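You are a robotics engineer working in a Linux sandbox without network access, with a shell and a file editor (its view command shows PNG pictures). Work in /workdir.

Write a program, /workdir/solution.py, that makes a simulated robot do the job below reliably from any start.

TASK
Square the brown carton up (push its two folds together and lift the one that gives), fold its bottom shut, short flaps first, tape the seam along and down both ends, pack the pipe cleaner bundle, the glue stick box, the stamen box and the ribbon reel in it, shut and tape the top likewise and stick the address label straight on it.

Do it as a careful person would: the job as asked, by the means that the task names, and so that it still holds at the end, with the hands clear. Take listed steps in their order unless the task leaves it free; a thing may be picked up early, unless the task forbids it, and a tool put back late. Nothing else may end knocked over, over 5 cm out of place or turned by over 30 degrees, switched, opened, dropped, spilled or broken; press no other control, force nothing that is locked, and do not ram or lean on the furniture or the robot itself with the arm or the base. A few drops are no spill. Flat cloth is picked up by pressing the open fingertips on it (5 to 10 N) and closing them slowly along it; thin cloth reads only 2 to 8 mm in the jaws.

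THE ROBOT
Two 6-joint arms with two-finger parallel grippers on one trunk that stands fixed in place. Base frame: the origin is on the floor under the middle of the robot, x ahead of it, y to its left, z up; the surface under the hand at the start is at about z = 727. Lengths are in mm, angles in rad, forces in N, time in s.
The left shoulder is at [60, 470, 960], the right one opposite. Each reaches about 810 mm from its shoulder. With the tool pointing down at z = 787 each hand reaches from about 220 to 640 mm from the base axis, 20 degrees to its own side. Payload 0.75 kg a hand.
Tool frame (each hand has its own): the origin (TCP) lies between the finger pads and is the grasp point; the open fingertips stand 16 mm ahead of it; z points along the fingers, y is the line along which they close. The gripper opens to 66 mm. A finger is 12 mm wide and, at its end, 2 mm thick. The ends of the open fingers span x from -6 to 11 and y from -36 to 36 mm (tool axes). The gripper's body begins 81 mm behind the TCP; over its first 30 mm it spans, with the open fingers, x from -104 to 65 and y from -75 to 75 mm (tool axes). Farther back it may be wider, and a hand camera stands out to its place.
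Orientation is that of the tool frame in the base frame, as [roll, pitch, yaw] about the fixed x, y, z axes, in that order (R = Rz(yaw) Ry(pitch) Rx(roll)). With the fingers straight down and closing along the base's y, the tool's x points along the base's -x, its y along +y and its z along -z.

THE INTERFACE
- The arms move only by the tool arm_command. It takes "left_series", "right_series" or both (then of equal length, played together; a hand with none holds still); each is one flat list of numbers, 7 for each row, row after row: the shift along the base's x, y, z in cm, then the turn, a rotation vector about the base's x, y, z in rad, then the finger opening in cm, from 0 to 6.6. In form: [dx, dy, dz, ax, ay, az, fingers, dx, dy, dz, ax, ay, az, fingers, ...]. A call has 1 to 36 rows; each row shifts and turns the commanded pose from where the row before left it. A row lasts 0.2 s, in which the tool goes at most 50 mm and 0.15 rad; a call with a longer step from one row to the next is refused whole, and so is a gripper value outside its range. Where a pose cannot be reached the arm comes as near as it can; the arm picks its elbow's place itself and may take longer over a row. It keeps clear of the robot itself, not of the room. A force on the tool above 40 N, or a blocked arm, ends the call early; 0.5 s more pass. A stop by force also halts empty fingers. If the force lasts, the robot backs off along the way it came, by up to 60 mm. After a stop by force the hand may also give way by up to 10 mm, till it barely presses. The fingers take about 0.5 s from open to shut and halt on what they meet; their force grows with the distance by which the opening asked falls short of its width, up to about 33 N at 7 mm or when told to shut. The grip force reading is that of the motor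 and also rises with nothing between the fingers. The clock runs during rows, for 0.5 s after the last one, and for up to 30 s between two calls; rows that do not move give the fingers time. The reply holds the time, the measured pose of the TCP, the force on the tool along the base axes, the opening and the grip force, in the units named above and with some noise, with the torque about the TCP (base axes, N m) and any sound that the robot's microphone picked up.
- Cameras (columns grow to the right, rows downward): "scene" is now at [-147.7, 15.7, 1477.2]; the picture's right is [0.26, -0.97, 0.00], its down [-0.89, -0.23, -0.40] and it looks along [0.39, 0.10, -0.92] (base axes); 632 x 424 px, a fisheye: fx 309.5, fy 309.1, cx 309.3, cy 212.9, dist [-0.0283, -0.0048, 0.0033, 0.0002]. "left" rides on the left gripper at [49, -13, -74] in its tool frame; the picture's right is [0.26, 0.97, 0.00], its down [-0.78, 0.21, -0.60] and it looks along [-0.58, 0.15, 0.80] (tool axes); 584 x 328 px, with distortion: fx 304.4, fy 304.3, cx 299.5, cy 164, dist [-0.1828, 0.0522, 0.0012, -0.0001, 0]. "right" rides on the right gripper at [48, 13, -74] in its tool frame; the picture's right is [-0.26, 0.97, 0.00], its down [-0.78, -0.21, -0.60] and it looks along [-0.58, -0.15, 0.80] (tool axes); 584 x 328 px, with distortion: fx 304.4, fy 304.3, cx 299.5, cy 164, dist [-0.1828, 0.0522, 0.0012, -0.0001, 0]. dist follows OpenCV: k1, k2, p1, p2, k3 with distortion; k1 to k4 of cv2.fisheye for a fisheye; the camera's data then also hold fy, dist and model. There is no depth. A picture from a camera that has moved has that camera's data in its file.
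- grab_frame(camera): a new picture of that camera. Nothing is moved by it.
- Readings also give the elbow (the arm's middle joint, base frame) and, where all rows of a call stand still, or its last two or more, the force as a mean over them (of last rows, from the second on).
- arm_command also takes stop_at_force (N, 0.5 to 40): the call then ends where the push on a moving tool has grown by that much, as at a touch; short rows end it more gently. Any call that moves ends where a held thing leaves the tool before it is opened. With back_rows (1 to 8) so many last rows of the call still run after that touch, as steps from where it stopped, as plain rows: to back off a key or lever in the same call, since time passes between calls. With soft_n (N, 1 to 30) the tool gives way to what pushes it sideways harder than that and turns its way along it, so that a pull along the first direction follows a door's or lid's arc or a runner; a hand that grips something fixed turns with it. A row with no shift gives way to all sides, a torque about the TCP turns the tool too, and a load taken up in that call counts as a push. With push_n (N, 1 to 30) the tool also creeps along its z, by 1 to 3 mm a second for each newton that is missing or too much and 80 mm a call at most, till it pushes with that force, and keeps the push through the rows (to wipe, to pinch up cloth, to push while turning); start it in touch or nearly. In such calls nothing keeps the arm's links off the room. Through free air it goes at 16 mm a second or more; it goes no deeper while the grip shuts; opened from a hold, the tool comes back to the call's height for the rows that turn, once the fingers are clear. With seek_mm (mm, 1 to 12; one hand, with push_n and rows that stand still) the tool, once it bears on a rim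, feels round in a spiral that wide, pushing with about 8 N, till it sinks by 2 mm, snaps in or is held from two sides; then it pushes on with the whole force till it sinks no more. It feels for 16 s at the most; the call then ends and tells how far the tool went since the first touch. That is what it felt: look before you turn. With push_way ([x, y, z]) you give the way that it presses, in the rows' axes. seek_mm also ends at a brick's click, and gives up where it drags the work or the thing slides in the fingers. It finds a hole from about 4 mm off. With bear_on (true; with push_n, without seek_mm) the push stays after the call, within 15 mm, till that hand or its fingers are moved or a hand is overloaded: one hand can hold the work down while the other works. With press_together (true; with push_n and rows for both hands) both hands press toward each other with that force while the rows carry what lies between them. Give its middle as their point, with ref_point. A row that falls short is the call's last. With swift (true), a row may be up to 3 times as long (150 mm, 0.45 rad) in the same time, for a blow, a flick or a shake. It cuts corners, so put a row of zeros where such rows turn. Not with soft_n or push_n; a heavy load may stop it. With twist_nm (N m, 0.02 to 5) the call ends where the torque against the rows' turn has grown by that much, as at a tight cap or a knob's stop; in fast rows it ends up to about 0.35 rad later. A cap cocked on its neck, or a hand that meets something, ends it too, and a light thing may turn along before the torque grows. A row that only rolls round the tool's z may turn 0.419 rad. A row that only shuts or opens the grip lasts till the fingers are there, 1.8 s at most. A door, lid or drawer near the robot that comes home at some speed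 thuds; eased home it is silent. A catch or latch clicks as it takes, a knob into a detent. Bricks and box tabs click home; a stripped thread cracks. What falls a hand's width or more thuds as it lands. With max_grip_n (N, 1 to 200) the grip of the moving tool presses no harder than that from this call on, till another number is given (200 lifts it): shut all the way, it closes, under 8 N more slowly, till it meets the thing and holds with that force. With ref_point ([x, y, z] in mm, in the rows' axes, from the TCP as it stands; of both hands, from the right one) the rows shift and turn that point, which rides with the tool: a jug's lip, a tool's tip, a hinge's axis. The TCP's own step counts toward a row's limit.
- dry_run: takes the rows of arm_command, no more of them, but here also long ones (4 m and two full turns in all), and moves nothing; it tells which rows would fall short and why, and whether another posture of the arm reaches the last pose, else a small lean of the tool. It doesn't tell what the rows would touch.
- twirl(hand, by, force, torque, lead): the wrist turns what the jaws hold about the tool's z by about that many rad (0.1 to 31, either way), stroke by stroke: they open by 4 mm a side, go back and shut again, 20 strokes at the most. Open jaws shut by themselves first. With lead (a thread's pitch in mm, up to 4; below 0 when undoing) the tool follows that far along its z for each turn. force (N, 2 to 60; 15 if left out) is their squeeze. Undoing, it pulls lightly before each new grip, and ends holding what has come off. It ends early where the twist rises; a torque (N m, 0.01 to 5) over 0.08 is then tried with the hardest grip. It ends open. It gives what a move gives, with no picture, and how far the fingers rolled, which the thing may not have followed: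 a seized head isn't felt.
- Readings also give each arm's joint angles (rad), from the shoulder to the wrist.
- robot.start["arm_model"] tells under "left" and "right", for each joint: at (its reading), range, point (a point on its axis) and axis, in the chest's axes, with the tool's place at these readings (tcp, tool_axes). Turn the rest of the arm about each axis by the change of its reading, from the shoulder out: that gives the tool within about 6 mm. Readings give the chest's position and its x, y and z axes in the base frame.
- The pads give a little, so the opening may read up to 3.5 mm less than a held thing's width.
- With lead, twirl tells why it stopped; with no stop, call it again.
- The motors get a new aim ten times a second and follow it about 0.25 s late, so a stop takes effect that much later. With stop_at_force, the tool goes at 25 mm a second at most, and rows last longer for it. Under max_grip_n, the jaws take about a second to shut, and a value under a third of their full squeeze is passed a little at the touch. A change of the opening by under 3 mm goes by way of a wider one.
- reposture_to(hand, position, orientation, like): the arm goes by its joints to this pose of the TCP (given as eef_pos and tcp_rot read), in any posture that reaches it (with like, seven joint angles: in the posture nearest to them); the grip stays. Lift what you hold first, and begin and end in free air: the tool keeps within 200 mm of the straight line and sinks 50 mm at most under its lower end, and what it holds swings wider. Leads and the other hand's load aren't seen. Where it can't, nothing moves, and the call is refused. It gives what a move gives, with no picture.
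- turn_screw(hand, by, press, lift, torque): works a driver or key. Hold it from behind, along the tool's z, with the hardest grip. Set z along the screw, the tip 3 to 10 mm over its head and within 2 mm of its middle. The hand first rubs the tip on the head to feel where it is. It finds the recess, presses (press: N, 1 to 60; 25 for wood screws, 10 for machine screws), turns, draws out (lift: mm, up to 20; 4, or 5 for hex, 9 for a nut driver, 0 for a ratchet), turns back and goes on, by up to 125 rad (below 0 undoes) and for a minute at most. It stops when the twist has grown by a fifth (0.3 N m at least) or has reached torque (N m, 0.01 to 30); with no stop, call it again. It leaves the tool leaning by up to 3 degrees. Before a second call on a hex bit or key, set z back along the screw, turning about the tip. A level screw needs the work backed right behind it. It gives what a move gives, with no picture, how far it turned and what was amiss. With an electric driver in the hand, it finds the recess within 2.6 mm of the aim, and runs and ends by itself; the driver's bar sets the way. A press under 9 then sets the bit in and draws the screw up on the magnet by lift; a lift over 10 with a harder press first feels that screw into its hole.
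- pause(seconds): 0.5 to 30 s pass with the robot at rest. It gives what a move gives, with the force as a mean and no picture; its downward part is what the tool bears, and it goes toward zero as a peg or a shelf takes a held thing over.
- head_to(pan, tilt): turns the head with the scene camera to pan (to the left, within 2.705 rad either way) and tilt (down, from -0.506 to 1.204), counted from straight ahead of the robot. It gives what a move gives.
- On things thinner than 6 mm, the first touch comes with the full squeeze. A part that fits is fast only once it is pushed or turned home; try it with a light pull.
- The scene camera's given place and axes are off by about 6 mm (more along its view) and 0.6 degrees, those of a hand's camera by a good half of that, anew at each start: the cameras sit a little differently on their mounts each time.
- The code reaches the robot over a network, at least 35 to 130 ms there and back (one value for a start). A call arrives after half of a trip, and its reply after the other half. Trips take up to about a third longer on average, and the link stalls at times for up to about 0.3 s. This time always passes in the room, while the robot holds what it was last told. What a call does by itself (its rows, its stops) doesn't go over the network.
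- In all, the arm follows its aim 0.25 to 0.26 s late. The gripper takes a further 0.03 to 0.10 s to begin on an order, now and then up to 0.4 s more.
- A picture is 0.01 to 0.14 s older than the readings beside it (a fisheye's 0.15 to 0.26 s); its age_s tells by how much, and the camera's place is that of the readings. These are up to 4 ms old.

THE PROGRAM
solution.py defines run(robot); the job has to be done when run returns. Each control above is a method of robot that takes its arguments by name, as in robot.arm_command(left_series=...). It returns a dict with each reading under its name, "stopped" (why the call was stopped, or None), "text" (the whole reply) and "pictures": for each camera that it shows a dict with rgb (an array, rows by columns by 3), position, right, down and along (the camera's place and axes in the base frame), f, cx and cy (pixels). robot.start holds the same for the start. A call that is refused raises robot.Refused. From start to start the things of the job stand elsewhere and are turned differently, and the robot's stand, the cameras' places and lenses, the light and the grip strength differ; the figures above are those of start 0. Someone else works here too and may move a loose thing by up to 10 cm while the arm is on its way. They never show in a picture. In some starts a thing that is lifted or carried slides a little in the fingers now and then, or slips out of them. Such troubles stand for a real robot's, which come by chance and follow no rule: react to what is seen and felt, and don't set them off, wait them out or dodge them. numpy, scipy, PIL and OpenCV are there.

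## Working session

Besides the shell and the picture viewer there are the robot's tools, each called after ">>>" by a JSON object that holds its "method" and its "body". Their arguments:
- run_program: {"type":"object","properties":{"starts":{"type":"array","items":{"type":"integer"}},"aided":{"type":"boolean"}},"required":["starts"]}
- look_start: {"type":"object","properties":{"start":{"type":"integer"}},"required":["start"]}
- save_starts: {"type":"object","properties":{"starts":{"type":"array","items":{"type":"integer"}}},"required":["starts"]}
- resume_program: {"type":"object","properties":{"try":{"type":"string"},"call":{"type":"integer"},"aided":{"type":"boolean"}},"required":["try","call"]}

Start 0 reads:
t: 0.0
left_eef_pos: [286.2, 33.4, 1053.1]
left_tcp_rot: [3.126, -0.009, 3.138]
left_contact_force: [-0.3, 0.5, 1.0]
left_moment: [0.03, 0.03, -0.03]
left_grip_width: 66.0
left_gripper_force: 0.0
left_joint angles: [1.093, 0.525, 0.0, 0.833, 0.002, 1.801, 1.087]
left_elbow: [152.9, 291.0, 1189.9]
right_eef_pos: [372.4, -245.2, 1042.5]
right_tcp_rot: [-3.133, -0.012, -3.138]
right_contact_force: [0.6, 0.5, 0.7]
right_moment: [0.01, -0.02, 0.01]
right_grip_width: 66.0
right_gripper_force: 0.1
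right_joint angles: [0.623, 0.096, 0.0, 1.51, 0.002, 1.552, 0.62]
right_elbow: [132.0, -418.8, 1253.0]
chest position: [-0.1, 0.1, 960.1]
chest axes: [[1.0, 0.0, 0.0], [0.0, 1.0, 0.0], [0.0, 0.0, 1.0]]
head pan, tilt: [0.26, 1.159]
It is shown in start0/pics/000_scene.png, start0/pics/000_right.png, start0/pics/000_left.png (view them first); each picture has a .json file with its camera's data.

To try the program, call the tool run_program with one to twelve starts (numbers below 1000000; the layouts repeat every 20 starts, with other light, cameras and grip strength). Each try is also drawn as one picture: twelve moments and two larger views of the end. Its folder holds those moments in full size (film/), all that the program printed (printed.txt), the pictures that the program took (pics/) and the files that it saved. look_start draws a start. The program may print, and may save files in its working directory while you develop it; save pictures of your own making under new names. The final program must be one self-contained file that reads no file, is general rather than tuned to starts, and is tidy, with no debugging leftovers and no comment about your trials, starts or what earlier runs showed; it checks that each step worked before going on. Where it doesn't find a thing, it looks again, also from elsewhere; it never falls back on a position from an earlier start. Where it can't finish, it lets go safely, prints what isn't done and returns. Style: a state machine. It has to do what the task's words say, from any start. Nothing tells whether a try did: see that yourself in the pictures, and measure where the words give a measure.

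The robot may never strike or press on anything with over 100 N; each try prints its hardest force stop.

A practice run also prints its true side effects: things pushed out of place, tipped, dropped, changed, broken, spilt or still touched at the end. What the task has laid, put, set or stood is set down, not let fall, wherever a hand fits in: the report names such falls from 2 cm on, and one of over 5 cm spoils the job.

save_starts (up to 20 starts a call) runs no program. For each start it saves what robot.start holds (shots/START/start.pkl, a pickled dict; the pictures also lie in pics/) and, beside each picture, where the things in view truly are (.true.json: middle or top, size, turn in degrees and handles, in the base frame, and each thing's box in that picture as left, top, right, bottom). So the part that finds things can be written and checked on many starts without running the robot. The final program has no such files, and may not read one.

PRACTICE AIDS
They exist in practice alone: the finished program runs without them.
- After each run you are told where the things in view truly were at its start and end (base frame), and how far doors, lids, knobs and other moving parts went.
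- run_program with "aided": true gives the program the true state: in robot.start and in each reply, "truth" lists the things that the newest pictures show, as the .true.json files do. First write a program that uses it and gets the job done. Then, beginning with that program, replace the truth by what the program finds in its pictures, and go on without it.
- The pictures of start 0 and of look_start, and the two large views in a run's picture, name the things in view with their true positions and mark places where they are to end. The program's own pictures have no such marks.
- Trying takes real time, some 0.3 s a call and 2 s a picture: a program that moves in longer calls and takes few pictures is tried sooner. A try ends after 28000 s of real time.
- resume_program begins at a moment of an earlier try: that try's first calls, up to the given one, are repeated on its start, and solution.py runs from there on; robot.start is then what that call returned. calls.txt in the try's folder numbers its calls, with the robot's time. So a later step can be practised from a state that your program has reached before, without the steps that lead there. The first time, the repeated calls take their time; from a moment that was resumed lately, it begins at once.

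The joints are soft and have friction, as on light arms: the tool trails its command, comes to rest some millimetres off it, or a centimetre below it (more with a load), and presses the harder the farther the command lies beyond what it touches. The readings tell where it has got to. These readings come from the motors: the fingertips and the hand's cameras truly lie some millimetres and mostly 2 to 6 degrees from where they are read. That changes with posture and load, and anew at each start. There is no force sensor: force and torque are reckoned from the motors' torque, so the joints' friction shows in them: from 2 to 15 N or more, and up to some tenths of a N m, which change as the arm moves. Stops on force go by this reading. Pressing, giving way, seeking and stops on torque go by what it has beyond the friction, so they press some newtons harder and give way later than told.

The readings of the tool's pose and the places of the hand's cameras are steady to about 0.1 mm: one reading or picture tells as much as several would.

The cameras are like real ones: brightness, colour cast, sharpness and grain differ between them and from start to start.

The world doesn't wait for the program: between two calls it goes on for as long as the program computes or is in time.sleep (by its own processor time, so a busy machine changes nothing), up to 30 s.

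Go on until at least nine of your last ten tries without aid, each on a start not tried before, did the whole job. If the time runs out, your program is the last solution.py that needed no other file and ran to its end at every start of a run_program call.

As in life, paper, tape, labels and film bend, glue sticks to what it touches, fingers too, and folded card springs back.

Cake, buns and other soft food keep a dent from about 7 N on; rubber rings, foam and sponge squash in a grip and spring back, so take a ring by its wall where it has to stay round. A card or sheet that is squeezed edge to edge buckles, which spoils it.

```bash
cd /workdir && ls -laR . | head -50 && cat start0/pics/*.json && nproc && free -g && python3 -c "import numpy, scipy, cv2, sys; print(sys.version, numpy.__version__, scipy.__version__, cv2.__version__)"
```

```text
.:
total 16
drwxr-xr-x  4 agent agent 4096 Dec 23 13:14 .
drwxr-xr-x 22 root  root  4096 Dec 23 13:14 ..
drwxr-xr-x  2 agent agent 4096 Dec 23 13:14 pics
drwxr-xr-x  3 agent agent 4096 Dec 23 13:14 start0

./pics:
total 8
drwxr-xr-x 2 agent agent 4096 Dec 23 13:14 .
drwxr-xr-x 4 agent agent 4096 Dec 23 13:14 ..

./start0:
total 12
drwxr-xr-x 3 agent agent 4096 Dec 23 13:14 .
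drwxr-xr-x 4 agent agent 4096 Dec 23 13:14 ..
drwxr-xr-x 2 agent agent 4096 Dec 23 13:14 pics

./start0/pics:
total 1004
drwxr-xr-x 2 agent agent   4096 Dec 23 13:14 .
drwxr-xr-x 3 agent agent   4096 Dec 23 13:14 ..
-rw-r--r-- 1 agent agent    273 Jan  1  1970 000_left.json
-rw-r--r-- 1 agent agent 285799 Jan  1  1970 000_left.png
-rw-r--r-- 1 agent agent    276 Jan  1  1970 000_right.json
-rw-r--r-- 1 agent agent 306328 Jan  1  1970 000_right.png
-rw-r--r-- 1 agent agent    273 Jan  1  1970 000_scene.json
-rw-r--r-- 1 agent agent 413274 Jan  1  1970 000_scene.png
{"position": [238.4, 19.5, 1127.2], "right": [-0.2529, 0.9673, 0.0182], "down": [0.7809, 0.1931, 0.594], "along": [0.5712, 0.1645, -0.8042], "f": 304.4, "cx": 299.5, "cy": 164.0, "fy": 304.3, "dist": [-0.1828, 0.0522, 0.0012, -0.0001, 0], "model": "radial", "age_s": 0.049}{"position": [324.9, -231.7, 1117.6], "right": [0.2524, 0.9676, -0.0091], "down": [0.7834, -0.1987, 0.589], "along": [0.568, -0.1558, -0.8081], "f": 304.4, "cx": 299.5, "cy": 164.0, "fy": 304.3, "dist": [-0.1828, 0.0522, 0.0012, -0.0001, 0], "model": "radial", "age_s": 0.036}{"position": [-147.7, 15.7, 1477.2], "right": [0.2564, -0.9666, 0.0], "down": [-0.8855, -0.2349, -0.4009], "along": [0.3875, 0.1028, -0.9161], "f": 309.5, "cx": 309.3, "cy": 212.9, "fy": 309.1, "dist": [-0.0283, -0.0048, 0.0033, 0.0002], "model": "fisheye", "age_s": 0.256}2
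               total        used        free      shared  buff/cache   available
Mem:               3           0           3           0           0           3
Swap:              0           0           0
3.13.15 (main, Aug  5 2026, 12:25:43) [GCC 15.3.0] 2.3.5 1.16.1 4.12.0
```

View /workdir/start0/pics/000_scene.png

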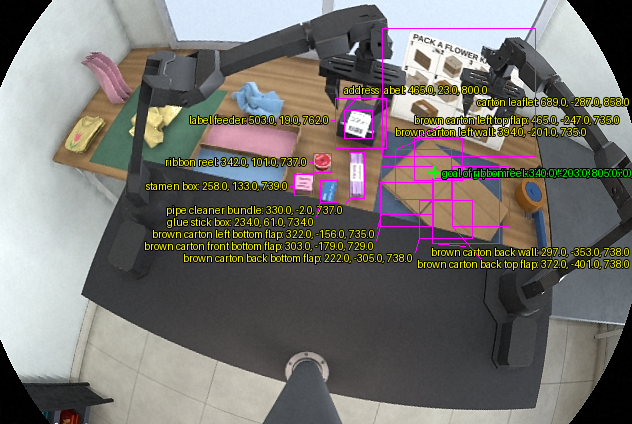

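View /workdir/start0/pics/000_right.png

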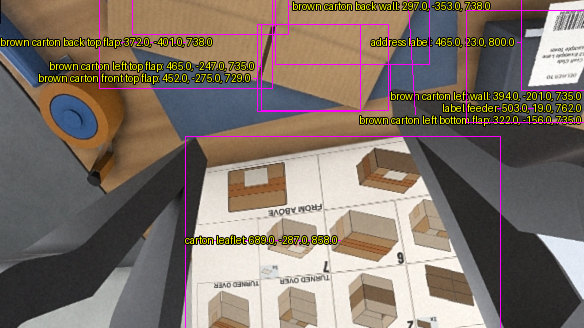

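View /workdir/start0/pics/000_left.png

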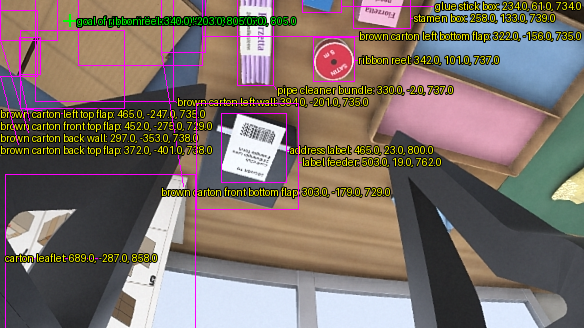

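>>> {"method": "save_starts", "body": {"starts": [0,1,2,3,4,5,6,7,8,9,10,11,12,13,14,15,16,17,18,19]}}

```text
shots/0: start.pkl, pics/000_scene.true.json, pics/000_right.true.json, pics/000_left.true.json
shots/1: start.pkl, pics/000_scene.true.json, pics/000_right.true.json, pics/000_left.true.json
shots/2: start.pkl, pics/000_scene.true.json, pics/000_right.true.json, pics/000_left.true.json
shots/3: start.pkl, pics/000_scene.true.json, pics/000_right.true.json, pics/000_left.true.json
shots/4: start.pkl, pics/000_scene.true.json, pics/000_right.true.json, pics/000_left.true.json
shots/5: start.pkl, pics/000_scene.true.json, pics/000_right.true.json, pics/000_left.true.json
shots/6: start.pkl, pics/000_scene.true.json, pics/000_right.true.json, pics/000_left.true.json
shots/7: start.pkl, pics/000_scene.true.json, pics/000_right.true.json, pics/000_left.true.json
shots/8: start.pkl, pics/000_scene.true.json, pics/000_right.true.json, pics/000_left.true.json
shots/9: start.pkl, pics/000_scene.true.json, pics/000_right.true.json, pics/000_left.true.json
shots/10: start.pkl, pics/000_scene.true.json, pics/000_right.true.json, pics/000_left.true.json
shots/11: start.pkl, pics/000_scene.true.json, pics/000_right.true.json, pics/000_left.true.json
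shots/12: start.pkl, pics/000_scene.true.json, pics/000_right.true.json, pics/000_left.true.json
shots/13: start.pkl, pics/000_scene.true.json, pics/000_right.true.json, pics/000_left.true.json
shots/14: start.pkl, pics/000_scene.true.json, pics/000_right.true.json, pics/000_left.true.json
shots/15: start.pkl, pics/000_scene.true.json, pics/000_right.true.json, pics/000_left.true.json
shots/16: start.pkl, pics/000_scene.true.json, pics/000_right.true.json, pics/000_left.true.json
shots/17: start.pkl, pics/000_scene.true.json, pics/000_right.true.json, pics/000_left.true.json
shots/18: start.pkl, pics/000_scene.true.json, pics/000_right.true.json, pics/000_left.true.json
shots/19: start.pkl, pics/000_scene.true.json, pics/000_right.true.json, pics/000_left.true.json
```

>>> {"method": "look_start", "body": {"start": 0}}

```text
t: 0.0
left_eef_pos: [286.2, 33.4, 1053.1]
left_tcp_rot: [3.126, -0.009, 3.138]
left_contact_force: [-0.3, 0.5, 1.0]
left_moment: [0.03, 0.03, -0.03]
left_grip_width: 66.0
left_gripper_force: 0.0
left_joint angles: [1.093, 0.525, 0.0, 0.833, 0.002, 1.801, 1.087]
left_elbow: [152.9, 291.0, 1189.9]
right_eef_pos: [372.4, -245.2, 1042.5]
right_tcp_rot: [-3.133, -0.012, -3.138]
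right_contact_force: [0.6, 0.5, 0.7]
right_moment: [0.01, -0.02, 0.01]
right_grip_width: 66.0
right_gripper_force: 0.1
right_joint angles: [0.623, 0.096, 0.0, 1.51, 0.002, 1.552, 0.62]
right_elbow: [132.0, -418.8, 1253.0]
chest position: [-0.1, 0.1, 960.1]
chest axes: [[1.0, 0.0, 0.0], [0.0, 1.0, 0.0], [0.0, 0.0, 1.0]]
head pan, tilt: [0.26, 1.159]
pictures: runs/002_start0/pics/000_scene.png, runs/002_start0/pics/000_right.png, runs/002_start0/pics/000_left.png
```

```bash
cd /workdir && ls -R shots/0 runs && python3 -c "
import json,pickle
d=json.load(open('shots/0/pics/000_scene.true.json'))
for t in (d if isinstance(d,list) else d.items()): print(t)
s=pickle.load(open('shots/0/start.pkl','rb'))
for k,v in s.items():
    if k!='pictures': print(k,v)
print({k:list(v.keys()) for k,v in s['pictures'].items()})
"
```

```text
runs:
002_start0

runs/002_start0:
pics

runs/002_start0/pics:
000_left.json
000_left.png
000_right.json
000_right.png
000_scene.json
000_scene.png

shots/0:
pics
start.pkl

shots/0/pics:
000_left.json
000_left.png
000_left.true.json
000_right.json
000_right.png
000_right.true.json
000_scene.json
000_scene.png
000_scene.true.json
('time_s', 0.0)
('things', [{'name': 'pipe cleaner bundle', 'centre': [330.0, -2.0, 737.0], 'size': [138.0, 37.0, 25.0], 'yaw': 11.0, 'tilt': 0, 'foot_top_z': [725.0, 750.0], 'box': [349, 152, 364, 198]}, {'name': 'brown carton inside', 'top': [340.0, -203.0, 805.0], 'size': [198.0, 138.0], 'yaw': -123.0}, {'name': 'glue stick box', 'centre': [234.0, 61.0, 734.0], 'size': [105.0, 34.0, 18.0], 'yaw': 0.0, 'tilt': 0, 'foot_top_z': [725.0, 743.0], 'box': [320, 180, 337, 202]}, {'name': 'stamen box', 'centre': [258.0, 133.0, 739.0], 'size': [48.0, 48.0, 28.0], 'yaw': -83.0, 'tilt': 0, 'foot_top_z': [725.0, 753.0], 'box': [294,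 174, 313, 195]}, {'name': 'ribbon reel', 'centre': [342.0, 101.0, 737.0], 'size': [50.0, 50.0, 25.0], 'yaw': -41.0, 'tilt': 0, 'foot_top_z': [725.0, 750.0], 'box': [313, 153, 331, 172]}, {'name': 'address label', 'centre': [465.0, 23.0, 800.0], 'size': [62.0, 90.0, 0.0], 'yaw': -96.0, 'tilt': 0, 'foot_top_z': [799.0, 801.0], 'box': [344, 110, 372, 138]}, {'name': 'brown carton left wall', 'centre': [394.0, -201.0, 735.0], 'moves': 'turns', 'axis': [-0.84, 0.54, 0.0], 'pivot': [353.0, -264.0, 736.0], 'now': 2.0, 'shut_open': [90.0, 0.0], 'box': [395, 149, 451, 199]}, {'name': 'brown carton left top flap', 'centre': [465.0, -247.0, 735.0], 'handles': [[490.0, -263.0, 735.0]], 'moves': 'turns', 'axis': [0.54, 0.84, -0.03], 'pivot': [433.0, -227.0, 735.0], 'now': 0.0, 'shut_open': [90.0, 0.0], 'box': [414, 138, 462, 180]}, {'name': 'brown carton left bottom flap', 'centre': [322.0, -156.0, 735.0], 'handles': [[284.0, -160.0, 736.0]], 'moves': 'turns', 'axis': [-0.54, -0.84, 0.03], 'pivot': [355.0, -176.0, 735.0], 'now': 0.0, 'shut_open': [90.0, 0.0], 'box': [381, 166, 433, 214]}, {'name': 'brown carton front top flap', 'centre': [452.0, -275.0, 729.0], 'handles': [[478.0, -291.0, 729.0]], 'moves': 'turns', 'axis': [-0.54, -0.84, 0.0], 'pivot': [420.0, -254.0, 729.0], 'now': 0.0, 'shut_open': [90.0, 0.0]}, {'name': 'brown carton front bottom flap', 'centre': [303.0, -179.0, 729.0], 'handles': [[296.0, -134.0, 729.0]], 'moves': 'turns', 'axis': [0.54, 0.84, 0.0], 'pivot': [335.0, -199.0, 729.0], 'now': 0.0, 'shut_open': [90.0, 0.0], 'box': [380, 182, 433, 226]}, {'name': 'brown carton back wall', 'centre': [297.0, -353.0, 738.0], 'moves': 'turns', 'axis': [-0.84, 0.54, 0.0], 'pivot': [240.0, -441.0, 736.0], 'now': 178.0, 'shut_open': [90.0, 0.0], 'box': [432, 178, 499, 243]},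 {'name': 'brown carton back top flap', 'centre': [372.0, -401.0, 738.0], 'handles': [[397.0, -417.0, 738.0]], 'moves': 'turns', 'axis': [0.54, 0.84, 0.0], 'pivot': [339.0, -380.0, 738.0], 'now': 0.0, 'shut_open': [90.0, 0.0], 'box': [452, 166, 509, 226]}, {'name': 'brown carton back bottom flap', 'centre': [222.0, -305.0, 738.0], 'handles': [[179.0, -318.0, 738.0]], 'moves': 'turns', 'axis': [-0.54, -0.84, 0.0], 'pivot': [254.0, -326.0, 738.0], 'now': 0.0, 'shut_open': [90.0, 0.0], 'box': [419, 200, 472, 238]}, {'name': 'label feeder', 'centre': [503.0, 19.0, 762.0], 'size': [120.0, 118.0, 75.0], 'yaw': -96.0, 'tilt': 0, 'foot_top_z': [725.0, 800.0], 'box': [335, 98, 386, 148]}, {'name': 'carton leaflet', 'centre': [689.0, -287.0, 858.0], 'size': [420.0, 193.0, 265.0], 'yaw': -92.0, 'tilt': 0, 'foot_top_z': [725.0, 990.0], 'box': [382, 28, 535, 156]}])
stopped None
text t: 0.0
left_eef_pos: [286.2, 33.4, 1053.1]
left_tcp_rot: [3.126, -0.009, 3.138]
left_contact_force: [-0.3, 0.5, 1.0]
left_moment: [0.03, 0.03, -0.03]
left_grip_width: 66.0
left_gripper_force: 0.0
left_joint angles: [1.093, 0.525, 0.0, 0.833, 0.002, 1.801, 1.087]
left_elbow: [152.9, 291.0, 1189.9]
right_eef_pos: [372.4, -245.2, 1042.5]
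right_tcp_rot: [-3.133, -0.012, -3.138]
right_contact_force: [0.6, 0.5, 0.7]
right_moment: [0.01, -0.02, 0.01]
right_grip_width: 66.0
right_gripper_force: 0.1
right_joint angles: [0.623, 0.096, 0.0, 1.51, 0.002, 1.552, 0.62]
right_elbow: [132.0, -418.8, 1253.0]
chest position: [-0.1, 0.1, 960.1]
chest axes: [[1.0, 0.0, 0.0], [0.0, 1.0, 0.0], [0.0, 0.0, 1.0]]
head pan, tilt: [0.26, 1.159]
t 0.0
left_eef_pos [286.2, 33.4, 1053.1]
left_tcp_rot [3.126, -0.009, 3.138]
left_contact_force [-0.3, 0.5, 1.0]
left_moment [0.03, 0.03, -0.03]
left_grip_width 66.0
left_gripper_force 0.0
left_joint angles [1.093, 0.525, 0.0, 0.833, 0.002, 1.801, 1.087]
left_elbow [152.9, 291.0, 1189.9]
right_eef_pos [372.4, -245.2, 1042.5]
right_tcp_rot [-3.133, -0.012, -3.138]
right_contact_force [0.6, 0.5, 0.7]
right_moment [0.01, -0.02, 0.01]
right_grip_width 66.0
right_gripper_force 0.1
right_joint angles [0.623, 0.096, 0.0, 1.51, 0.002, 1.552, 0.62]
right_elbow [132.0, -418.8, 1253.0]
chest position [-0.1, 0.1, 960.1]
chest axes [[1.0, 0.0, 0.0], [0.0, 1.0, 0.0], [0.0, 0.0, 1.0]]
head pan, tilt [0.26, 1.159]
arm_model {'left': {'at': [1.09258, 0.52622, 0.0, 0.83217, 0.0014, 1.80118, 1.08786], 'range': [[-3.05433, 3.05433], [-1.81514, 1.22173], [0.0, 0.0], [0.03491, 3.10669], [-3.05433, 3.05433], [-1.8326, 2.19911], [-3.05433, 3.05433]], 'point': [[60.0, 470.0, -48.0], [60.0, 470.0, 0.0], [60.0, 470.0, 0.0], [153.0, 290.5, 229.5], [243.0, 116.9, 271.7], [288.0, 30.1, 292.8], [287.0, 31.7, 188.0]], 'axis': [[0.0, 0.0, -1.0], [0.8878, 0.4602, 0.0], [0.0, 0.0, 0.0], [0.8878, 0.4602, 0.0], [-0.4498, 0.8679, -0.2108], [0.888, 0.4599, -0.0013], [0.0094, -0.0153, 0.9998]], 'slides': [False, False, False, False, False, False, False], 'tcp': [286.2, 33.2, 93.0], 'tool_axes': [[-1.0, 0.0042, 0.0087], [0.0044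, 0.9999, 0.0153], [-0.0086, 0.0153, -0.9998]]}, 'right': {'at': [0.62273, 0.09669, 0.0, 1.50971, 0.00157, 1.5509, 0.61924], 'range': [[-3.05433, 3.05433], [-1.81514, 1.22173], [0.0, 0.0], [0.03491, 3.10669], [-3.05433, 3.05433], [-1.8326, 2.19911], [-3.05433, 3.05433]], 'point': [[60.0, -470.0, -48.1], [60.0, -470.0, 0.0], [60.0, -470.0, 0.0], [131.7, -418.5, 292.9], [294.0, -301.9, 285.7], [375.2, -243.6, 282.2], [373.8, -244.5, 177.4]], 'axis': [[0.0, 0.0, 1.0], [-0.5833, 0.8122, 0.0], [0.0, 0.0, 0.0], [-0.5833, 0.8122, 0.0], [0.8117, 0.583, -0.0356], [-0.5833, 0.8123, 0.0015], [-0.0137, -0.0079, -0.9999]], 'slides': [False, False, False, False, False, False, False], 'tcp': [372.5, -245.2, 82.5], 'tool_axes': [[-0.9999, -0.0027, 0.0129], [-0.0028, 1.0, -0.0079], [-0.0129, -0.0079, -0.9999]]}}
{'scene': ['position', 'right', 'down', 'along', 'f', 'cx', 'cy', 'fy', 'dist', 'model', 'age_s', 'rgb'], 'right': ['position', 'right', 'down', 'along', 'f', 'cx', 'cy', 'fy', 'dist', 'model', 'age_s', 'rgb'], 'left': ['position', 'right', 'down', 'along', 'f', 'cx', 'cy', 'fy', 'dist', 'model', 'age_s', 'rgb']}
```

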